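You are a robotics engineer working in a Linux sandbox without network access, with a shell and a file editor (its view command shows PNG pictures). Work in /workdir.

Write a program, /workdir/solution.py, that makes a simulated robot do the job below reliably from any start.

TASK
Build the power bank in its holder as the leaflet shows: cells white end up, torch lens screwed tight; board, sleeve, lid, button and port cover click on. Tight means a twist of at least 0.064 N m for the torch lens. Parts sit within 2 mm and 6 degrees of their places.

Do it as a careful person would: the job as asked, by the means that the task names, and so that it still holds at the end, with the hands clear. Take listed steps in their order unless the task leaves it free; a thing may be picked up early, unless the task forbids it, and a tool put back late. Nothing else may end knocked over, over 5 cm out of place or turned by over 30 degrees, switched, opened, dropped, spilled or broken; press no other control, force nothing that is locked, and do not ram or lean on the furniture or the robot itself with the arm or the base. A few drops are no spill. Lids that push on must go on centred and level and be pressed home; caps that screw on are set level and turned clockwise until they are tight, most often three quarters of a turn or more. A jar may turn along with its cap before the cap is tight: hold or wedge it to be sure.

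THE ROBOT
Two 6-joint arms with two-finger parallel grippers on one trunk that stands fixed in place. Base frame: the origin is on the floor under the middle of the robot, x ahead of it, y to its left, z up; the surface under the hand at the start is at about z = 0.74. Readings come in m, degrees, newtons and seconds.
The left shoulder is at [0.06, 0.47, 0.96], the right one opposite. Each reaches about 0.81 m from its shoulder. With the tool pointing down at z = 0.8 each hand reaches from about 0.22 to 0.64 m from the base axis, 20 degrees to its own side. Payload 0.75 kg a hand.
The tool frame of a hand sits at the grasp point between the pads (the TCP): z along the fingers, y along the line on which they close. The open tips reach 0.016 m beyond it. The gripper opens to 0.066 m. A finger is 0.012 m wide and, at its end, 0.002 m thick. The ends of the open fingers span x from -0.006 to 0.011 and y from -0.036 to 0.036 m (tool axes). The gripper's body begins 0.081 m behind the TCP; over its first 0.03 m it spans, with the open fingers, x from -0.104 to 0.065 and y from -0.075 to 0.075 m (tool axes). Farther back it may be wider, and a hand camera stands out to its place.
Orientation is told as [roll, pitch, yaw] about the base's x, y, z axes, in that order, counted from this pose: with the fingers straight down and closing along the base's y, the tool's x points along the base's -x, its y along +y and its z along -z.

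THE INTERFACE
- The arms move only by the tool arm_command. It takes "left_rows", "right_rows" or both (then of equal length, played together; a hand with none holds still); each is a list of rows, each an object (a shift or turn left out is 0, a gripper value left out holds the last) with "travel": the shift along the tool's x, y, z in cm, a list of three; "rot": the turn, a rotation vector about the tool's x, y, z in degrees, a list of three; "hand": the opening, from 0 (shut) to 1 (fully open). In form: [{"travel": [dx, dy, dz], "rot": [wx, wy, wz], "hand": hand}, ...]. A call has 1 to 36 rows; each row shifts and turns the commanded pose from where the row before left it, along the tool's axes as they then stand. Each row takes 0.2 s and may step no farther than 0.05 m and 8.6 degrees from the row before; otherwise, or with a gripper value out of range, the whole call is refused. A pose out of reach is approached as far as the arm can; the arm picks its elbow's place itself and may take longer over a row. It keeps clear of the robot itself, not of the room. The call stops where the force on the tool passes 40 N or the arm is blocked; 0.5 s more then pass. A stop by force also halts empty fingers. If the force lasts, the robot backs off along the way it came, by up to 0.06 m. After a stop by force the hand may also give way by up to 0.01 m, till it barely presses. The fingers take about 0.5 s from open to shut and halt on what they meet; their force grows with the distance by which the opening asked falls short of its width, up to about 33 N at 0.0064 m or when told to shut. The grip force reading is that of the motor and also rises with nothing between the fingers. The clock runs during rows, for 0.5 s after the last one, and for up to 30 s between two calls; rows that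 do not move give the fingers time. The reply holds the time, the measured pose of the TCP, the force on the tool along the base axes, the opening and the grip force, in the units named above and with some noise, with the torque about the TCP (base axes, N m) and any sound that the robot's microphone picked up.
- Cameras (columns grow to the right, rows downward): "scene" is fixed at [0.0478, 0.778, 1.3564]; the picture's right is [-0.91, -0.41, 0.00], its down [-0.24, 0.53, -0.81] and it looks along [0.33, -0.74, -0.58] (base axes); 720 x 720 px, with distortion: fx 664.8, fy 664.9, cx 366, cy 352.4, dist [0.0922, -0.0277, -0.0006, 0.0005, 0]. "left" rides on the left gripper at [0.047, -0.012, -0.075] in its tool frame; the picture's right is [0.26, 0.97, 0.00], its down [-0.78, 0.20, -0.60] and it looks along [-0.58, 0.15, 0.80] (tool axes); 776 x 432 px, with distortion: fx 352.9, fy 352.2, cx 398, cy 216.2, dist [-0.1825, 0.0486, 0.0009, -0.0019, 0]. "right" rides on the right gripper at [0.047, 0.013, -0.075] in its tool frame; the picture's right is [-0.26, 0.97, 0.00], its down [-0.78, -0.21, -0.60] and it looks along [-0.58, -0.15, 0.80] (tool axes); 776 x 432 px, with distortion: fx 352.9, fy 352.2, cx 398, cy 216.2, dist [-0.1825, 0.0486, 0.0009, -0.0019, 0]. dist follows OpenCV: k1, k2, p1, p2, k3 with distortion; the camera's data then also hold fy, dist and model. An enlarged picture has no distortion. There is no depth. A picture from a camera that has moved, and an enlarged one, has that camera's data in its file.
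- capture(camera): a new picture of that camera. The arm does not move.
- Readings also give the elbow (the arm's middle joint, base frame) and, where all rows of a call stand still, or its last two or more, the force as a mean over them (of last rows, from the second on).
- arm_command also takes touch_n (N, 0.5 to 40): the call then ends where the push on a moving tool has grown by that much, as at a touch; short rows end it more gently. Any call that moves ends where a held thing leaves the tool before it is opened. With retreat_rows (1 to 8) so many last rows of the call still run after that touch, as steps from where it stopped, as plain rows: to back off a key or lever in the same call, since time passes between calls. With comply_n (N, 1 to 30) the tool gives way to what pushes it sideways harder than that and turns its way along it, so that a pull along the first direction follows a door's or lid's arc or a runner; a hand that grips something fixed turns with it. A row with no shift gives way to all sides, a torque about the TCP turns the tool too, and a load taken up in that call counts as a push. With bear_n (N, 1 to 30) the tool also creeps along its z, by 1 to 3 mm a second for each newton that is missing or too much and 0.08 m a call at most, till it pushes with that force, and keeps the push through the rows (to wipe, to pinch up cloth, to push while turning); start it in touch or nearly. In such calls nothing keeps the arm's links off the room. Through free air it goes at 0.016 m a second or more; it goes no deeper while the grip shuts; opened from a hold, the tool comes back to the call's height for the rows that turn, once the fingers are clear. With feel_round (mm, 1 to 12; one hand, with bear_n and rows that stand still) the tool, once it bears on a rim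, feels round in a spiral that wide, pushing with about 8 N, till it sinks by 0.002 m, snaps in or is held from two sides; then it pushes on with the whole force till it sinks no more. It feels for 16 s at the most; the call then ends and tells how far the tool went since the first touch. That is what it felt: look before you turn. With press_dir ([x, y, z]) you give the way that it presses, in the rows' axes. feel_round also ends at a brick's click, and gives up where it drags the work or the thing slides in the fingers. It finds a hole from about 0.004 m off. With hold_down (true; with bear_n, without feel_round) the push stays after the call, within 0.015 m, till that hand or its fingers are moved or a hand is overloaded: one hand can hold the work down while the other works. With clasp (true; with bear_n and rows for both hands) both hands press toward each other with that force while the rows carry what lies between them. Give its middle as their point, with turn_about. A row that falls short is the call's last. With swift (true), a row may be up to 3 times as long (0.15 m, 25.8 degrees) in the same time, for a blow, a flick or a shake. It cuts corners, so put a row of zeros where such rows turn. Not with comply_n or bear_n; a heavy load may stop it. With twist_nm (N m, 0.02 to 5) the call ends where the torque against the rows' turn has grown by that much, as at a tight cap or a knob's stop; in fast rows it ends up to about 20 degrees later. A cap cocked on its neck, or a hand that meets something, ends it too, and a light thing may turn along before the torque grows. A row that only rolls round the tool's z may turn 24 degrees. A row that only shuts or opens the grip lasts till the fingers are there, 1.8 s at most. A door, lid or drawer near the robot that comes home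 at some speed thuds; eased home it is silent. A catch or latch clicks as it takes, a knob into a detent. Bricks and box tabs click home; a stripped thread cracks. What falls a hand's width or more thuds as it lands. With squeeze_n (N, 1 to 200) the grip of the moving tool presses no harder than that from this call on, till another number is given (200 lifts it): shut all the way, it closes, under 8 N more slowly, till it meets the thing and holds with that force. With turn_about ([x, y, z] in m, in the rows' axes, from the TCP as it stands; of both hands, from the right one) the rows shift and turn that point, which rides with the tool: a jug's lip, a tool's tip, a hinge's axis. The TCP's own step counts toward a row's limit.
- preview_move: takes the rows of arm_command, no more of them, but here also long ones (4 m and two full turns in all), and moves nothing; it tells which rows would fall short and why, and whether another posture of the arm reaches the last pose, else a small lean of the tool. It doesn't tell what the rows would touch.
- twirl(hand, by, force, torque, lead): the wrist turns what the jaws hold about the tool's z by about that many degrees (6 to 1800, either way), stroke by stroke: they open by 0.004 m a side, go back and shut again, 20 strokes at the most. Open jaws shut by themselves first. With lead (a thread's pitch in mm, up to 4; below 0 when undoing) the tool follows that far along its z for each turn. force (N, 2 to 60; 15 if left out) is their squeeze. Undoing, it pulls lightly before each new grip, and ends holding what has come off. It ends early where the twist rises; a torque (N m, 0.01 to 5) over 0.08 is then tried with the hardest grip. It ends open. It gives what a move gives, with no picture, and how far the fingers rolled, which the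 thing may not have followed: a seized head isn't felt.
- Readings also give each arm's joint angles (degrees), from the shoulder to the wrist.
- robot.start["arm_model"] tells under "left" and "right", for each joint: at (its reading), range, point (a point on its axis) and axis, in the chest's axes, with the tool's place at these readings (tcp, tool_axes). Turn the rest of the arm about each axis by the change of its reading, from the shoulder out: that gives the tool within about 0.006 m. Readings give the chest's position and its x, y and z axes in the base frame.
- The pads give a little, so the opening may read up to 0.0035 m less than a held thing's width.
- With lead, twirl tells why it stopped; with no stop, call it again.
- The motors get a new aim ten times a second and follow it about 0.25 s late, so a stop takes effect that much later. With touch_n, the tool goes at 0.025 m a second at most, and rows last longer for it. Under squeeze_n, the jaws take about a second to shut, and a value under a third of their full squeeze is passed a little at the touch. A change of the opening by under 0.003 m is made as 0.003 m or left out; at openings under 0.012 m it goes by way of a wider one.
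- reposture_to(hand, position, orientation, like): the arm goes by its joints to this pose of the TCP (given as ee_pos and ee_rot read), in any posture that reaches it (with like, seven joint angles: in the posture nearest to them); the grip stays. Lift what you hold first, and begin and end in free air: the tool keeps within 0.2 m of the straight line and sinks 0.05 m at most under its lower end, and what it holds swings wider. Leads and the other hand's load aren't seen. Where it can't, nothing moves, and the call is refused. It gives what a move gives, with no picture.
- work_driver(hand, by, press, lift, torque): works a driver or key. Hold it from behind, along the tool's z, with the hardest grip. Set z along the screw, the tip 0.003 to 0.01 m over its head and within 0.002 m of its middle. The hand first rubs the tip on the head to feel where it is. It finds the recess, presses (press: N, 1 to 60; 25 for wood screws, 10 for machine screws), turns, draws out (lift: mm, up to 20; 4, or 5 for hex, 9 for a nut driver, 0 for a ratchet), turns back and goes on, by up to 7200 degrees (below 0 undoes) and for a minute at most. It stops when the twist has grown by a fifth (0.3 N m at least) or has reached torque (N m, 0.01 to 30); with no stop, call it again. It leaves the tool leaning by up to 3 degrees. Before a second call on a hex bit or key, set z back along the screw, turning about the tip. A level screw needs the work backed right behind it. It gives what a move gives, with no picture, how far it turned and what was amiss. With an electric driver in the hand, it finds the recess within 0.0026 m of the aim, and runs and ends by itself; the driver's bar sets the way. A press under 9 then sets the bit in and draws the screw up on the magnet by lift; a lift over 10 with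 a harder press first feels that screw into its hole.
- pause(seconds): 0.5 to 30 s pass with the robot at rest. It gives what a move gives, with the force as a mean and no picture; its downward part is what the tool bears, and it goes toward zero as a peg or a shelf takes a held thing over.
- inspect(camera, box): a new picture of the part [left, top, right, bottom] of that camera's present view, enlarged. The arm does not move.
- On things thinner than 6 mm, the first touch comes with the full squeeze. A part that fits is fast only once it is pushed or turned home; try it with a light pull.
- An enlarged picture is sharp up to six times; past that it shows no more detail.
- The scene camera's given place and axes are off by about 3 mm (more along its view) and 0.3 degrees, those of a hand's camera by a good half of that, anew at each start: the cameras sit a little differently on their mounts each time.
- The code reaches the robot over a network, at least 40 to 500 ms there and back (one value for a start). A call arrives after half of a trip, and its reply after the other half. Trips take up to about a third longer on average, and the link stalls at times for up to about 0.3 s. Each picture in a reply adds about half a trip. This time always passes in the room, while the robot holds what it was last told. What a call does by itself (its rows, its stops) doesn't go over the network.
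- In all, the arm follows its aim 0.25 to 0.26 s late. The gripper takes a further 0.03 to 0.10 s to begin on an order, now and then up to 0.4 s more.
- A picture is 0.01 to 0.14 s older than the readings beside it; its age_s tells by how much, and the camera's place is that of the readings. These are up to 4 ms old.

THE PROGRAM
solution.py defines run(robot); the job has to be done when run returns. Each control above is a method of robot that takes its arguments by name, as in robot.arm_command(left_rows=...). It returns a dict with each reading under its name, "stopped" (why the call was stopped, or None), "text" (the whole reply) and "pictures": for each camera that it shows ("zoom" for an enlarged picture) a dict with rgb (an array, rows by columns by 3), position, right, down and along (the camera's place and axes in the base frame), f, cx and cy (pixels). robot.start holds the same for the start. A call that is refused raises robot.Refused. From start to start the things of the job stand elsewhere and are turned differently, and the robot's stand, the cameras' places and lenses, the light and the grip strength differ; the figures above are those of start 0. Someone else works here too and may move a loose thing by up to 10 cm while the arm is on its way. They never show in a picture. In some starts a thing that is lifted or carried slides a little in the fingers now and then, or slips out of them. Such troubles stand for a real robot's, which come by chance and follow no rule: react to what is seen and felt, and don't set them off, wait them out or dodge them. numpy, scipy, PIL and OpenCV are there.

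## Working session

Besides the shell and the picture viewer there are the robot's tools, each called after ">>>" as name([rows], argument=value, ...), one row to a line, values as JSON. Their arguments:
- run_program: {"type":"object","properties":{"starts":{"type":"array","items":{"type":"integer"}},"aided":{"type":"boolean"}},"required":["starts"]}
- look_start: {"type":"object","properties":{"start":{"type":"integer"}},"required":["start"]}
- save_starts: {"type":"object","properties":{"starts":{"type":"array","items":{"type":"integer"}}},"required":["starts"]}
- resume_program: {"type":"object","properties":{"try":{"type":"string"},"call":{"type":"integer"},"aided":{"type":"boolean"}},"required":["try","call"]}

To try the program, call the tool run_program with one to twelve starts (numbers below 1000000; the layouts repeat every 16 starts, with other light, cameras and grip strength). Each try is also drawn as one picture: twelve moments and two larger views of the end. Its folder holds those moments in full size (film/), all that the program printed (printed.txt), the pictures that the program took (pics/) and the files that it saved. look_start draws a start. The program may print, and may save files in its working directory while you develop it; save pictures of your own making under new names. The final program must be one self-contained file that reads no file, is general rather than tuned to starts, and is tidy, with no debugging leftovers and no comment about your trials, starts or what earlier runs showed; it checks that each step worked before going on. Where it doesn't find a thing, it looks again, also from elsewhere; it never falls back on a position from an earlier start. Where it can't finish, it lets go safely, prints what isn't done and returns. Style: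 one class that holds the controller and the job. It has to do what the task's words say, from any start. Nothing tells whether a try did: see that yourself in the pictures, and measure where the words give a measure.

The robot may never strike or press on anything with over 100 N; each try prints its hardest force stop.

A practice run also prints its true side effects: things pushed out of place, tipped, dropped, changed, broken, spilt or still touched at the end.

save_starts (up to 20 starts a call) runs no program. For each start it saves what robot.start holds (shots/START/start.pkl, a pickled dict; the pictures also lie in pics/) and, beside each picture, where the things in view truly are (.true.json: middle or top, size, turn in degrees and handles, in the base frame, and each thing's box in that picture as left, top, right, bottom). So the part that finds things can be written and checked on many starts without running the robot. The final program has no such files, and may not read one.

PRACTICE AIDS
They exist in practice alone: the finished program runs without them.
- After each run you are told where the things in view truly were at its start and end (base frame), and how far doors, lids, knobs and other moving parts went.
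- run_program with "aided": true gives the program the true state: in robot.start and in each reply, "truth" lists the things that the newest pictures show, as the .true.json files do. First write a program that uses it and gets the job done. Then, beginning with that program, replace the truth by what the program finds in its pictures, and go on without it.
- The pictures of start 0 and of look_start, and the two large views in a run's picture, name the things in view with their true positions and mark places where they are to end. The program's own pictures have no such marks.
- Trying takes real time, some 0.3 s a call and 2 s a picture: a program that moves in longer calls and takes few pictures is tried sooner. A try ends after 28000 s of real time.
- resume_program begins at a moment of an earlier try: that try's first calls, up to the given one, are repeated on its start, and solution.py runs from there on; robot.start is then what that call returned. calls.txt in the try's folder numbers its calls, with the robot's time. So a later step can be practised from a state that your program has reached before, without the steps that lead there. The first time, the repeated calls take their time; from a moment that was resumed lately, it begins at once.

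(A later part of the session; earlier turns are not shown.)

```bash
cd /workdir && cat src/a_geom.py src/b_shapes.py
```

```text
"""Builds the power bank in its holder, steering both arms by what their cameras see."""
import re
from contextlib import suppress
from functools import cache
from types import SimpleNamespace as Record

import cv2
import numpy as np
from scipy.ndimage import map_coordinates, uniform_filter

MM = 0.001
DEG = np.pi / 180
HANDS = ("left", "right")
DOWN = np.diag([-1.0, 1.0, -1.0])
UP = np.array([0.0, 0.0, 1.0])


def changed(record, **fields):
    return Record(**vars(record) | fields)


# ---------------------------------------------------------------- poses

def rotation(vector):
    return cv2.Rodrigues(np.asarray(vector, float))[0]


def rotation_vector(R):
    half = 0.5 * np.array([R[2, 1] - R[1, 2], R[0, 2] - R[2, 0], R[1, 0] - R[0, 1]])
    sine, cosine = np.linalg.norm(half), (np.trace(R) - 1) / 2
    if sine < 1e-6:
        return half if cosine > 0 else cv2.Rodrigues(np.ascontiguousarray(R))[0].ravel()
    return half * np.arctan2(sine, cosine) / sine


def rot_x(a):
    c, s = np.cos(a), np.sin(a)
    return np.array([[1, 0, 0], [0, c, -s], [0, s, c]])


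def rot_y(a):
    c, s = np.cos(a), np.sin(a)
    return np.array([[c, 0, s], [0, 1, 0], [-s, 0, c]])


def rot_z(a):
    c, s = np.cos(a), np.sin(a)
    return np.array([[c, -s, 0], [s, c, 0], [0, 0, 1]])


def pose(R=None, p=(0, 0, 0)):
    T = np.eye(4)
    if R is not None:
        T[:3, :3] = R
    T[:3, 3] = p
    return T


def flat_pose(x, y, z, yaw=0.0):
    return pose(rot_z(yaw), (x, y, z))


def inverse(T):
    return pose(T[:3, :3].T, -T[:3, :3].T @ T[:3, 3])


def apply(T, points):
    return np.asarray(points) @ T[:3, :3].T + T[:3, 3]


def shifted(T, by):
    return pose(T[:3, :3], T[:3, 3] + by)


def nudged(T, twist):
    """T shifted by twist[:3] and turned about its own origin by twist[3:], both in the outer axes."""
    return pose(rotation(twist[3:]) @ T[:3, :3], T[:3, 3] + twist[:3])


def difference(A, B):
    """The twist that nudges B to A."""
    return np.r_[A[:3, 3] - B[:3, 3], rotation_vector(A[:3, :3] @ B[:3, :3].T)]


def lever(origin, point):
    """Turns a twist about one point into the same motion told about another."""
    L = np.eye(6)
    L[:3, 3:] = -skew(point - origin)
    return L


def turned_axes(T):
    """Turns a twist in T's axes into one in the outer axes."""
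    return np.kron(np.eye(2), T[:3, :3])


def spread_of(shift, turn):
    """The covariance of a twist from its standard deviations in mm and degrees."""
    return np.diag(np.r_[np.broadcast_to(shift, 3) * MM, np.broadcast_to(turn, 3) * DEG] ** 2)


def yaw_of(T):
    return np.arctan2(T[1, 0], T[0, 0])


def tilt_of(T):
    return np.arccos(np.clip(T[2, 2], -1, 1))


def wrap(angle, period=2 * np.pi):
    return (angle + period / 2) % period - period / 2


def unit(v):
    v = np.asarray(v, float)
    return v / np.maximum(np.linalg.norm(v, axis=-1, keepdims=True), 1e-12)


def skew(v):
    return np.array([[0, -v[2], v[1]], [v[2], 0, -v[0]], [-v[1], v[0], 0]])


def orthonormal(R):
    u, _, vt = np.linalg.svd(R)
    return u @ vt


def between(A, B, step, turn):
    """Poses on the straight way from A to B, A left out."""
    d = difference(B, A)
    n = int(max(1, np.ceil(np.linalg.norm(d[:3]) / step), np.ceil(np.linalg.norm(d[3:]) / turn)))
    return [nudged(A, d * k / n) for k in range(1, n + 1)]


# ---------------------------------------------------------------- kinematics

UPPER_ARM = np.array([0.05955, 0.0, 0.30])
FOREARM = 0.30
WRIST = 0.19974
LONGEST = 0.603
JOINT_LOW = np.array([-175, -104, 2, -175, -105, -175]) * DEG
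JOINT_HIGH = np.array([175, 70, 178, 175, 126, 175]) * DEG


def forward(shoulder, q):
    """The tool's pose, and the axis of each joint with a point on it."""
    R1 = rot_z(q[0])
    R2 = R1 @ rot_y(q[1])
    R3 = R2 @ rot_y(q[2])
    R4 = R3 @ rot_z(q[3])
    R5 = R4 @ rot_y(q[4])
    elbow = shoulder + R2 @ UPPER_ARM
    wrist = elbow + FOREARM * R3[:, 2]
    axes = np.array([UP, R1[:, 1], R1[:, 1], R3[:, 2], R4[:, 1], R5[:, 2]])
    points = np.array([shoulder, shoulder, elbow, wrist, wrist, wrist])
    return pose(R5 @ rot_z(q[5]), wrist + WRIST * R5[:, 2]), axes, points


def jacobian(shoulder, q, at=None):
    """How a point that rides with the tool (the TCP if none is given) shifts and turns with each joint."""
    T, axes, points = forward(shoulder, q)
    return np.vstack([np.cross(axes, (T[:3, 3] if at is None else at) - points).T, axes.T])


def spare_reach(shoulder, wrist):
    """How much farther out the wrist could go at its height before the elbow is straight or the shoulder at its stop."""
    w = wrist - shoulder
    out, _, up = rot_y(JOINT_HIGH[1] - 0.7 * DEG) @ UPPER_ARM
    straight = np.sqrt(np.maximum(LONGEST ** 2 - w[..., 2] ** 2, 0.01))
    stopped = out + np.sqrt(np.maximum(FOREARM ** 2 - np.minimum(w[..., 2] - up, 0) ** 2, 0))
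    return np.minimum(straight, stopped) - np.hypot(w[..., 0], w[..., 1])


def wrist_of(T):
    return T[..., :3, 3] - WRIST * T[..., :3, 2]


def drawn_in(shoulder, T, spare=0.0):
    """T shifted level toward the shoulder till so much reach is to spare."""
    return shifted(T, unit((wrist_of(T) - shoulder) * (1, 1, 0)) * min(spare_reach(shoulder, wrist_of(T)) - spare, 0))


def joints_for(shoulder, T):
    """The elbow-up joint angles for a tool pose; for one out of reach, those of the stretched arm."""
    w = wrist_of(T) - shoulder
    upper, offset = np.linalg.norm(UPPER_ARM), np.arctan2(UPPER_ARM[0], UPPER_ARM[2])
    bend = np.arccos(np.clip((w @ w - upper ** 2 - FOREARM ** 2) / (2 * upper * FOREARM), -1, 1))
    lean = np.arctan2(np.hypot(w[0], w[1]), w[2]) - np.arctan2(FOREARM * np.sin(bend), upper + FOREARM * np.cos(bend))
    waist = np.arctan2(w[1], w[0])
    R = (rot_z(waist) @ rot_y(lean + bend)).T @ T[:3, :3]
    return np.array([waist, lean - offset, bend + offset, np.arctan2(R[1, 2], R[0, 2]),
                     np.arccos(np.clip(R[2, 2], -1, 1)), np.arctan2(R[2, 1], -R[2, 0])])


def read_pose(reply, hand):
    roll, pitch, yaw = np.array(reply[hand + "_ee_rot"]) * DEG
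    return pose(rot_z(yaw) @ rot_y(pitch) @ rot_x(roll) @ DOWN, reply[hand + "_ee_pos"])


def read_angles(T):
    """A tool's orientation as the robot tells it."""
    R = T[:3, :3] @ DOWN
    return (np.array([np.arctan2(R[2, 1], R[2, 2]), -np.arcsin(R[2, 0]), yaw_of(R)]) / DEG).tolist()


def camera_pose(picture):
    return pose(orthonormal(np.array([picture["right"], picture["down"], picture["along"]], float).T), picture["position"])


# ---------------------------------------------------------------- shapes
# A shape is a list of pieces, in mm, with its origin under its middle and x along its length.
# An edge carries a tint: weights of log R, G, B that give more on its inner side than on its outer,
# or just something else if the tint is EITHER.

BRIGHT, DARK = (0.33, 0.34, 0.33), (-0.33, -0.34, -0.33)
RED, UNRED = (1, -1, 0), (-1, 1, 0)
PALE, UNPALE = (0, 0, 1), (0, 0, -1)
METAL, BLACK = (1, 0, 0), (-1, 0, 0)
BLUE, GREEN, YELLOW, NAVY = (-1, 0, 1), (-1, 1, 0), (0.5, 0.5, -1), (-0.8, -0.3, 0.4)
EITHER = (0.25, 0.5, 0.25)


def oblong(length, width, corner=0.0, at=(0, 0), step=2.0):
    """Points and outward normals along the straight sides of a rectangle."""
    points, normals = [], []
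    for normal, offset, span in (((1, 0), length, width), ((-1, 0), length, width),
                                 ((0, 1), width, length), ((0, -1), width, length)):
        half = span / 2 - corner - 0.8
        along = np.linspace(-half, half, max(2, int(round(span / step - 0.1))))
        points.append(np.array(normal) * offset / 2 + np.outer(along, normal[::-1]) + at)
        normals.append(np.tile(normal, (len(along), 1)))
    return np.vstack(points), np.vstack(normals).astype(float)


def circles(diameter, places=((0, 0),), count=20, gap=0.0):
    """Points and outward normals round circles, leaving out what lies within gap of their x axis."""
    angle = (np.arange(count) + 0.5) * 2 * np.pi / count
    normals = np.c_[np.cos(angle), np.sin(angle)]
    normals = normals[np.abs(normals[:, 1]) >= gap]
    return np.vstack([normals * diameter / 2 + p for p in places]), np.tile(normals, (len(places), 1))


def raised(xy, z):
    return np.c_[xy, np.full(len(xy), float(z))]


def top_edge(loop, z, outline, crease=None):
    """The edge of a top face: outline where the side face is hidden, crease where it shows."""
    side = raised(loop[1], 0)
    return Record(kind="edge", point=raised(loop[0], z) * MM, out=side, face=np.tile(UP, (len(side), 1)),
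                  other=side, tints=(outline, crease))


def hole_edge(loop, z, near, far):
    """The edge of an opening in a top face: near where its wall is hidden, far where the wall shows."""
    edge = top_edge(loop, z, near, far)
    edge.other = -edge.out
    return edge


def marking(loop, z, tint):
    return top_edge(loop, z, tint, tint)


def foot_edge(loop, z, tint):
    side = raised(loop[1], 0)
    down = np.tile(-UP, (len(side), 1))
    return Record(kind="edge", point=raised(loop[0], z) * MM, out=down, face=side, other=down, tints=(tint, None))


def turned_in(loop):
    return loop[0], -loop[1]


def flanks(diameter, low, high, tint, places=((0, 0),), step=2.0):
    """The outline of upright cylinders, which depends on the view."""
    heights = np.linspace(low, high, max(2, int(round((high - low) / step - 0.1))))
    return Record(kind="flank", axis=np.array([(x, y, z) for x, y in places for z in heights]) * MM,
                  radius=diameter / 2 * MM, tints=(tint, None))


def corners(length, width, corner=0.0):
    return [(sx * (length / 2 - corner), sy * (width / 2 - corner)) for sx, sy in ((1, 1), (-1, 1), (-1, -1), (1, -1))]


def prism(normals, offsets, low, high, at):
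    normals = np.vstack([raised(normals, 0), UP, -UP])
    return Record(kind="solid", normals=normals, offsets=(np.r_[offsets, high, -low] + normals[:, :2] @ at) * MM)


def block(length, width, low, high, corner=0.0, at=(0, 0)):
    angle = np.arange(8) * np.pi / 4
    normals = np.c_[np.cos(angle), np.sin(angle)]
    return prism(normals, np.abs(normals) @ (length / 2 - corner, width / 2 - corner) + corner, low, high, at)


def walls(length, width, low, high, thick, corner=0.0):
    return ([block(length - corner, thick, low, high, at=(0, side * (width - thick) / 2)) for side in (1, -1)]
            + [block(thick, width - corner, low, high, at=(side * (length - thick) / 2, 0)) for side in (1, -1)])


def drum(diameter, low, high, at=(0, 0)):
    angle = np.arange(16) * np.pi / 8
    return prism(np.c_[np.cos(angle), np.sin(angle)], np.full(16, 0.49 * diameter), low, high, at)


def flanged_rim(rim, high, flange, low, tint):
    """The outline of a rim on a slightly wider flange: whichever of the two sticks out."""
    upper, lower = top_edge(rim, high, tint), top_edge(flange, low, tint)
    slope = np.arctan2(flange[0][0, 0] - rim[0][0, 0], high - low)
    upper.other, lower.face = (edge.out * np.cos(slope) + UP * np.sin(slope) for edge in (upper, lower))
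    return [upper, lower]


def underside(edge):
    """An edge that is told as if it were on top, mirrored downward."""
    return changed(edge, **{name: getattr(edge, name) * (1, 1, -1) for name in ("point", "out", "face", "other")})


def ribs(length, width, heights, thick):
    """Dark level stripes on both long sides."""
    x, side, z, way = np.reshape(np.meshgrid(np.linspace(-length / 2, length / 2, 12), (1, -1), heights, (1, -1)), (4, -1))
    out = np.outer(way, UP)
    return Record(kind="edge", point=np.c_[x, side * width / 2, z + way * thick / 2] * MM, out=out, face=np.outer(side, (0, 1, 0)),
                  other=out, tints=(DARK, DARK))


HOLES = [(21.0 * i, 21.0 * j) for j in (0.5, -0.5) for i in range(-2, 3)]
SCREWS = corners(144, 74)
POSTS = [(34, 0), (-34, 0)]
BOSS = [(-38, 0)]
PORTS = [(28, 0), (42, 0)]
BARE_HOLDER = [top_edge(circles(5.7, SCREWS, 12), 6.85, BLUE), foot_edge(circles(5.7, SCREWS, 12), 6.2, BLUE),
               block(91, 68, 0, 8), block(132, 40, 0, 8)]
TRAY = [*flanged_rim(oblong(110.9, 47.8, 2), 17.45, oblong(114.4, 51.4, 3), 12, DARK),
        hole_edge(oblong(108, 45, 1), 17.45, None, DARK), *walls(110.9, 47.8, 5, 17.45, 1.5)]
FITTED_LID = [top_edge(oblong(114.3, 51.4, 3), 16, DARK, BRIGHT), top_edge(circles(18, BOSS, 24), 22, BRIGHT),
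              marking(circles(5.9, BOSS, 16), 22.1, YELLOW), top_edge(circles(13.6, [(-12, 0)]), 16, DARK),
              top_edge(oblong(24.7, 16.7, at=(35, 0)), 16, DARK), block(114.3, 51.4, 3.1, 16, 3), drum(18, 0, 22, BOSS[0])]
SHAPES = {
    "holder": BARE_HOLDER + TRAY,
    "tray": TRAY,
    "rack": [
        top_edge(oblong(184.4, 76.2, step=4), 17, BLUE, BRIGHT), foot_edge(oblong(184.4, 76.2, step=4), 0, BLUE),
        marking(circles(19, [(36 * i, 19 * j) for i in range(-2, 3) for j in (1, -1)], 10), 17, DARK), block(184.4, 76.2, 0, 17)],
    "blue": [
        top_edge(oblong(106.1, 43.1), 1.3, BLUE), foot_edge(oblong(106.1, 43.1), 0, BLUE),
        marking(circles(11.9, HOLES, gap=0.55), 1.85, METAL), block(106.1, 43.1, 0, 1.3)],
    "deep": [
        top_edge(oblong(107, 44), 24, RED, BRIGHT), foot_edge(oblong(107, 44), 0, RED), marking(circles(18.9, HOLES), 24, DARK),
        flanks(0.1, 2, 22, RED, corners(107, 44)), block(107, 44, 0, 24)],
    "cell": [
        flanks(17.8, 3, 62, GREEN), foot_edge(circles(17.8), 0.5, GREEN), marking(circles(14.5), 64.6, METAL),
        top_edge(circles(17.7), 64.3, GREEN), drum(17.8, 0, 64.6)],
    "shallow": [
        marking(circles(12.8, HOLES), 9.3, DARK), foot_edge(oblong(106.8, 43.9), 0, BLUE), top_edge(oblong(105.8, 43.4, 2), 11.3, BLUE),
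        block(106.8, 43.9, 0, 9.3), *walls(105.8, 43.4, 0, 11.3, 2.2)],
    "red": [
        top_edge(oblong(99.9, 37.9), 1.6, RED), foot_edge(oblong(99.9, 37.9), 0, RED), marking(circles(5, HOLES, 10), 1.75, UNRED),
        top_edge(oblong(23.3, 11.4), 9.8, BLACK), foot_edge(oblong(23.3, 11.4), 1.6, BLACK), top_edge(circles(5.7, POSTS, 12), 9.8, UNRED),
        block(99.9, 37.9, 0, 1.6), block(23.3, 11.4, 0, 9.8), *[drum(5.7, 0, 9.8, at) for at in POSTS]],
    "board": [
        top_edge(oblong(96, 38, 2), 5.7, GREEN), foot_edge(oblong(96, 38, 2), 4.1, GREEN),
        top_edge(circles(13.8, BOSS), 10, RED), marking(circles(5.1, BOSS, 14), 10.9, YELLOW),
        top_edge(oblong(17.3, 11.6, at=(7, 0)), 11.3, RED), foot_edge(oblong(17.3, 11.6, at=(7, 0)), 5.7, RED),
        *[top_edge(oblong(5.6, 13, at=at), 14, RED) for at in PORTS], *[block(5.6, 13, 5, 14, at=at) for at in PORTS],
        block(96, 38, 4.1, 5.7, 2), block(17.3, 11.6, 5, 11.3, at=(7, 0)), drum(13.8, 5, 10, BOSS[0]), block(6, 6, 5, 10, at=(-12, 0))],
    "sleeve": [
        top_edge(oblong(114.4, 51.4, 3), 81.8, BLUE, PALE), marking(oblong(111, 48, 2), 81.8, UNPALE),
        foot_edge(oblong(114.4, 51.4, 3), 0, BLUE), foot_edge(turned_in(oblong(111, 48, 2)), 0, NAVY),
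        flanks(6, 3, 79, BLUE, corners(114.4, 51.4, 3)), *walls(114.4, 51.4, 0, 81.8, 1.6, 3)],
    "lid": FITTED_LID + [foot_edge(oblong(114.3, 51.4, 3), 3.1, DARK)],
    "lens": [marking(circles(20.3, count=32), 12, EITHER), top_edge(circles(27.1, count=40), 12, PALE, PALE), drum(27.1, 0, 12)],
    "cover": [
        top_edge(oblong(28.05, 20.2, 1, step=1), 8.3, PALE), foot_edge(oblong(28.05, 20.2, 1, step=1), 5.2, PALE),
        block(28.05, 20.2, 5.2, 8.3, 1)],
    "button": [
        top_edge(circles(12.8, count=32), 8.5, RED), foot_edge(circles(12.8, count=32), 0, RED), flanks(12.8, 1, 8, RED, step=1),
        drum(12.8, 0, 9)],
}
OVERTURNED = {
    "sleeve": [
        top_edge(oblong(114.4, 51.4, 3), 81.8, BLUE, DARK), underside(top_edge(oblong(114.4, 51.4, 3), 0, BLUE, DARK)),
        flanks(6, 3, 79, BLUE, corners(114.4, 51.4, 3)), ribs(80, 51.4, (12, 16, 20), 1.4), block(114.4, 51.4, 0, 81.8, 3)],
    "lens": SHAPES["lens"] + [underside(top_edge(circles(27.1, count=40), 0, PALE, PALE)), underside(marking(circles(19.5, count=32), 0, DARK))],
    "cover": [
        top_edge(oblong(28.05, 20.2, 1, step=1), 8.3, BLUE), foot_edge(oblong(28.05, 20.2, 1, step=1), 5.2, BLUE),
        underside(top_edge(oblong(23.9, 15.9, step=1), 0, PALE, BRIGHT)), block(28.05, 20.2, 5.2, 8.3, 1), block(23.9, 15.9, 0, 5.2)],
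}
```

```bash
cd /workdir && cat src/c_vision.py
```

```text
# ---------------------------------------------------------------- fitting shapes to pictures

EDGE_NOISE, EDGE_BLOAT = 0.7, 0.25
WIDE_SEARCH = 0.008


def make_view(picture, screens):
    """A picture with the solids (camera axes) that block its sight."""
    rgb = np.ascontiguousarray(picture["rgb"], np.uint8)
    return Record(rgb=rgb, f=np.array([picture["f"], picture.get("fy", picture["f"])]),
                  centre=np.array([picture["cx"], picture["cy"]]), dist=np.array(picture.get("dist", np.zeros(5)), float),
                  size=np.array(rgb.shape[1::-1]), pose=None, screens=screens, tones=None)


def to_pixels(view, local):
    """Pixels of points in the camera's axes; those outside the lens's field land far outside the picture."""
    xy = local[..., :2] / np.maximum(local[..., 2:], 1e-4)
    x, y = xy[..., 0], xy[..., 1]
    k1, k2, p1, p2, k3 = view.dist
    r = np.minimum(x * x + y * y, 3.0)
    gain = 1 + r * (k1 + r * (k2 + r * k3))
    bent = np.stack([x * gain + 2 * p1 * x * y + p2 * (r + 2 * x * x), y * gain + p1 * (r + 2 * y * y) + 2 * p2 * x * y], -1)
    return np.clip(bent * view.f + view.centre, -9999, 9999)


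def to_rays(view, pixels):
    """The directions of pixels in the camera's axes."""
    rays = np.concatenate([(pixels - view.centre) / view.f, np.ones(pixels.shape[:-1] + (1,))], -1)
    for _ in range(12):
        rays[..., :2] += (pixels - to_pixels(view, rays)) / view.f
    return unit(rays)


def project(view, points):
    return to_pixels(view, apply(inverse(view.pose), points))


def in_picture(view, pixels, border=2):
    return ((pixels >= border) & (pixels <= view.size - 1 - border)).all(-1)


def sample(image, pixels):
    flat = pixels.reshape(-1, 2).astype(np.float32)
    columns = 512
    grid = np.zeros((-(-len(flat) // columns) * columns or columns, 2), np.float32)
    grid[:len(flat)] = flat
    out = cv2.remap(image, grid.reshape(-1, columns, 2), None, cv2.INTER_LINEAR, borderMode=cv2.BORDER_REPLICATE)
    return out.reshape(len(grid), -1)[:len(flat)].reshape(pixels.shape[:-1] + image.shape[2:])


def placed_solids(body, grow=0.0):
    R, p = body.pose[:3, :3], body.pose[:3, 3]
    return [(s.normals @ R.T, s.offsets + grow + s.normals @ R.T @ p) for s in body.shape if s.kind == "solid"]


def clearance(points, solids):
    """About how far the nearest point stays from the solids; below 0 where one is inside."""
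    return min([(points @ normals.T - offsets).max(1).min() for normals, offsets in solids], default=1.0)


def blocked(points, eye, solids):
    """Whether the line from each point to the eye passes through one of the convex solids."""
    hidden = np.zeros(len(points), bool)
    for normals, offsets in solids:
        start, end = points @ normals.T - offsets, normals @ eye - offsets
        near = ~((start > 0) & (end > 0)).any(1) & ~hidden
        if near.any():
            start = start[near]
            with np.errstate(divide="ignore", invalid="ignore"):
                t = start / (start - end)
            hidden[near] = np.where(start > 0, t, 0).max(1) < np.where(end > 0, t, 1).min(1)
    return hidden


def out_of_sight(view, points, solids):
    return blocked(points, view.pose[:3, 3], solids) | blocked(apply(inverse(view.pose), points), np.zeros(3), view.screens)


def outline(view, body):
    """The points of a body's edges that show, with their pixels, outward directions and tints.

    The body's others are the solids that may hide it, and its green ones those against which a green edge can't be told.
    """
    eye = apply(inverse(body.pose), view.pose[:3, 3])
    found = []
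    for number, piece in enumerate(body.shape):
        if piece.kind == "edge":
            sight = unit(eye - piece.point)
            facing, other = (sight * piece.face).sum(1) > 0.04, (sight * piece.other).sum(1) > 0
            behind = ((sight * piece.face).sum(1) < -0.04) & other & (piece.tints[0] != piece.tints[1])
            for shows, out, tint in zip((facing & ~other, facing & other, behind), (piece.out, piece.out, piece.face), piece.tints * 2):
                if tint is not None and len(rows := np.flatnonzero(shows)):
                    found.append((piece.point[rows], out[rows], np.cross(piece.face[rows], piece.out[rows]), tint, number, rows))
        elif piece.kind == "flank":
            toward = raised((eye - piece.axis)[:, :2], 0)
            cosine = np.minimum(piece.radius / np.linalg.norm(toward, axis=1, keepdims=True), 1)
            for sign in (1, -1):
                out = unit(toward) * cosine + sign * np.cross(UP, unit(toward)) * np.sqrt(1 - cosine ** 2)
                rows = np.flatnonzero((cosine[:, 0] < 0.8) & ((out * np.sign(piece.axis))[:, :2] > -0.05).all(1))
                if len(rows):
                    found.append(((piece.axis + piece.radius * out)[rows], out[rows], np.tile(UP, (len(rows), 1)), piece.tints[0], number, rows))
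    if not found:
        return None
    local, out, along = (np.vstack([f[k] for f in found]) for k in range(3))
    tint = np.vstack([np.tile(f[3], (len(f[0]), 1)) for f in found]).astype(np.float32)
    piece = np.concatenate([np.full(len(f[0]), f[4]) for f in found])
    row = np.concatenate([f[5] for f in found])
    points = apply(body.pose, local)
    pixels = project(view, points)
    keep = ~blocked(points, view.pose[:3, 3], placed_solids(body, -0.2 * MM))
    whole = keep.sum()
    keep &= in_picture(view, pixels, 4)
    keep[keep] = ~out_of_sight(view, points[keep], body.others)
    green = keep & (tint == GREEN).all(1)
    keep[green] = ~blocked(2 * points[green] - view.pose[:3, 3], view.pose[:3, 3], body.green)
    if not keep.any():
        return None
    local, out, along, pixels = local[keep], out[keep], along[keep], pixels[keep]
    tangent = unit(project(view, apply(body.pose, local + 1e-5 * along)) - pixels)
    normal = np.c_[-tangent[:, 1], tangent[:, 0]]
    normal *= np.sign((normal * (project(view, apply(body.pose, local + 1e-5 * out)) - pixels)).sum(1))[:, None]
    return Record(local=local, pixels=pixels, normal=normal, tint=tint[keep], piece=piece[keep], row=row[keep], out=out, whole=whole)


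def find_edges(view, edges, reach):
    """How far along its normal each edge truly lies, in pixels, and how sure that is (0 to 1)."""
    steps = np.arange(-np.ceil(reach) - 2, np.ceil(reach) + 2.1, 0.5)
    tangent = np.c_[-edges.normal[:, 1], edges.normal[:, 0]]
    line = edges.pixels[:, None] + steps[:, None] * edges.normal[:, None]
    profile = sum(sample(view.rgb, line + k * tangent[:, None]).astype(np.float32) for k in (-1, 0, 1)) / 3
    level = (np.log(profile + 12) * edges.tint[:, None]).sum(-1)
    drop = level[:, :-4] - level[:, 4:]
    drop = np.where((edges.tint == EITHER).all(1, keepdims=True), np.abs(drop), drop)
    peak = (drop[:, 1:-1] >= drop[:, :-2]) & (drop[:, 1:-1] > drop[:, 2:])
    merit = np.where(peak, np.sqrt(np.clip(drop[:, 1:-1], 0, 0.6)), 0) * np.exp(-0.5 * (steps[3:-3] / (0.7 * reach)) ** 2)
    rows = np.arange(len(profile))
    best = merit.argmax(1) + 1
    change = profile[:, :-4] - profile[:, 4:]
    slope = (change * change[rows, best][:, None]).sum(-1)
    around = np.clip(best[:, None] + np.arange(-1, 2), 1, slope.shape[1] - 2)
    top = around[rows, slope[rows[:, None], around].argmax(1)]
    a, b, c = (slope[rows, top + k] for k in (-1, 0, 1))
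    offset = steps[top + 2] + 0.5 * np.clip(0.5 * (c - a) / np.maximum(2 * b - a - c, 1e-6), -1, 1)
    return offset, np.clip((drop[rows, best] - 0.03) / 0.07, 0, 1) * (merit.max(1) > 0)


def edge_motion(view, points, normal):
    """How each edge moves along its normal, in pixels, as its point shifts along the outer axes."""
    pixels = project(view, points)
    return np.stack([((project(view, points + 1e-6 * e) - pixels) * normal).sum(1) * 1e6 for e in np.eye(3)], 1)


def fit(view, body, expected, spread, reaches=(5, 3, 2)):
    """Moves a body from where it stands till its edges lie on those in the picture.

    Gives its pose and covariance, how many edge points are in sight and the share of them that was found.
    """
    body = changed(body)
    firmness = np.linalg.inv(spread)
    for reach in reaches:
        edges = outline(view, body)
        if edges is None:
            return Record(pose=expected, twist=np.zeros(6), surprise=0.0, spread=spread, count=0, whole=1, share=0.0)
        offset, sure = find_edges(view, edges, reach)
        goal = (edges.pixels * edges.normal).sum(1) + offset
        groups = (edges.piece[:, None] == np.unique(edges.piece)).astype(float)
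        bloat = np.zeros(groups.shape[1])
        for scale in (0.6 * reach, 0.4 * reach, 0.3 * reach):
            points = apply(body.pose, edges.local)
            miss = goal - (project(view, points) * edges.normal).sum(1)
            motion = edge_motion(view, points, edges.normal)
            J = np.c_[motion, np.cross(points - body.pose[:3, 3], motion)]
            for _ in range(2):
                left = miss - groups @ bloat
                weight = sure / (1 + (left / scale) ** 2) ** 2 / EDGE_NOISE ** 2
                hold = weight @ groups + 1 / EDGE_BLOAT ** 2
                bloat = (weight * miss) @ groups / hold
            shared = (J * weight[:, None]).T @ groups
            H = (J * weight[:, None]).T @ J - (shared / hold) @ shared.T + firmness
            pull = J.T @ (weight * miss) - shared @ bloat + firmness @ difference(expected, body.pose)
            body.pose = nudged(body.pose, np.linalg.solve(H, pull))
    twist = difference(body.pose, expected)
    return Record(pose=body.pose, twist=twist, surprise=twist @ firmness @ twist, spread=np.linalg.inv(H), count=len(left),
                  whole=edges.whole, share=((sure > 0.3) & (np.abs(left) < 1.0)).mean())


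def shift_scores(view, edges, radius):
    """How well the edges lie on the picture's for each shift of up to radius pixels."""
    pixels = np.round(edges.pixels).astype(int)
    low, high = np.maximum(pixels.min(0) - radius - 5, 0), pixels.max(0) + radius + 6
    logs = np.log(view.rgb[low[1]:high[1], low[0]:high[0]] + np.float32(12))
    score = np.zeros((2 * radius + 1, 2 * radius + 1), np.float32)
    for tint in np.unique(edges.tint, axis=0):
        level = cv2.GaussianBlur(cv2.transform(logs, tint[None]), (0, 0), 0.8)
        dx, dy = cv2.Sobel(level, cv2.CV_32F, 1, 0) / 8, cv2.Sobel(level, cv2.CV_32F, 0, 1) / 8
        soft = np.sqrt(dx ** 2 + dy ** 2 + 0.04 ** 2)
        slope = cv2.copyMakeBorder(cv2.GaussianBlur(cv2.merge([dx / soft, dy / soft]), (0, 0), 1.5), *[radius] * 4, cv2.BORDER_CONSTANT, value=0)
        rows = (edges.tint == tint).all(1)
        for (u, v), normal in zip(pixels[rows] - low, edges.normal[rows].astype(np.float32)):
            rise = slope[v:v + 2 * radius + 1, u:u + 2 * radius + 1] @ normal
            score += np.abs(rise) if tuple(tint) == EITHER else -rise
    return score / (len(pixels) + 5)


def rough_fits(view, body, spread):
    """The few poses, within the given spread, at which the body's edges lie about on those in the picture."""
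    variances, axes = np.linalg.eigh(spread[3:, 3:])
    turn, along = np.sqrt(variances[2]), spread[:, 3:] @ axes[:, 2]
    steps = int(2.2 * turn / (4 * DEG))
    rest = spread - np.outer(along, along) / (turn ** 2 + (2 * DEG) ** 2)
    peaks = []
    for angle in np.arange(-steps, steps + 1) * 4 * DEG:
        guess = changed(body, pose=nudged(body.pose, along / turn ** 2 * angle))
        edges = outline(view, guess)
        if edges is None:
            continue
        middle = apply(guess.pose, edges.local.mean(0))
        J = edge_motion(view, np.array([middle, middle]), np.eye(2)) @ lever(guess.pose[:3, 3], middle)[:3]
        scatter = J @ rest @ J.T + np.eye(2)
        radius = int(min(3.5 * np.sqrt(np.linalg.eigvalsh(scatter)[1]), 90))
        if radius < 6 and not steps:
            break
        shifts = np.stack(np.meshgrid(*[np.arange(-radius, radius + 1.0)] * 2), -1)
        surprise = (shifts @ np.linalg.inv(scatter) * shifts).sum(-1) + (angle / turn) ** 2
        score = shift_scores(view, edges, radius) * np.exp(-0.02 * surprise)
        for _ in range(3 if np.trace(spread[:3, :3]) > WIDE_SEARCH ** 2 else 1):
            shift = shifts.reshape(-1, 2)[score.argmax()]
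            peaks.append((score.max(), nudged(guess.pose, rest @ J.T @ np.linalg.solve(scatter, shift))))
            score[np.linalg.norm(shifts - shift, axis=-1) < 8] = -1
    poses = []
    for score, T in sorted(peaks, key=lambda peak: -peak[0]):
        if score > 0.65 * max(peak[0] for peak in peaks) and all(np.linalg.norm((T - P)[:3, 3]) > WIDE_SEARCH for P in poses):
            poses.append(T)
    return poses[:3] or [body.pose]


# ---------------------------------------------------------------- the gripper

TIP = 0.016
TIP_MIDDLE = np.array([0.0025, 0.0, TIP])
TIP_HALF_WIDTH = 0.0055
FULL_OPENING = 0.066


def finger_solids(opening, grow=1.5 * MM):
    """Each finger as two convex solids in the tool's axes."""
    solids = []
    for sign in (1, -1):
        for planes in (
                [((0, 0, 1), (0, 0, TIP)), ((0, 0, -1), (0, 0, -0.081)),
                 ((0, -1, -0.07), (0, 1.0 * MM, TIP)), ((0, 1, 0.45), (0, 1.2 * MM, TIP)), ((0, 1, 0), (0, 0.026, 0)),
                 ((1, 0, 0.30), (0.008, 0, TIP)), ((-1, 0, 0.30), (-0.003, 0, TIP))],
                [((0, 0, 1), (0, 0, -0.038)), ((0, 0, -1), (0, 0, -0.081)), ((0, -1, 0), (0, 0.009, 0)),
                 ((0, 1, 0), (0, 0.026, 0)), ((1, 0, 0), (0.032, 0, 0)), ((1, 0, 0.9), (0.024, 0, -0.038)),
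                 ((-1, 0, 0), (-0.030, 0, 0))]):
            normals = unit([n for n, _ in planes]) * (1, sign, 1)
            points = (np.array([p for _, p in planes]) + (0, opening / 2, 0)) * (1, sign, 1)
            solids.append((normals, (normals * points).sum(1) + grow))
    return solids


def finger_screens(opening, mount):
    return [(n @ mount[:3, :3], d - n @ mount[:3, 3]) for n, d in finger_solids(opening)]


def finger_points(opening):
    points = []
    for back in (0, 0.004, 0.009, 0.015, 0.023, 0.032, 0.043, 0.055, 0.07, 0.085):
        half, thick = min(TIP_HALF_WIDTH + 0.29 * back + 0.008 * (back > 0.06), 0.031), min(0.002 + 0.42 * back, 0.026)
        points += [(TIP_MIDDLE[0] + x * half, side * (opening / 2 + y), TIP - back)
                   for x in (-1, 0, 1) for y in (0, thick) for side in (1, -1)]
    return np.array(points)


def grid_points(xs, ys, zs):
    return np.stack(np.meshgrid(xs, ys, zs), -1).reshape(-1, 3) * MM


BODY_CORNERS = np.array([(0.068, 0, -0.07, 1), (-0.104, 0, -0.102, 1)])
BODY_POINTS = np.vstack([
    grid_points((-25, 0, 25), np.linspace(-76, 76, 11), (-81, -112)),
    grid_points((36, 52, 68), (-30, -15, 0, 15, 30), (-70, -88, -106)),
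    grid_points((-50, -68, -86, -104), (-24, -8, 8, 24), (-102,)),
    grid_points((-115,), (-24, -8, 8, 24), (-125, -150, -175)),
    grid_points((-45, 45), (-40, 0, 40), (-130, -165, -200, -240))])
```

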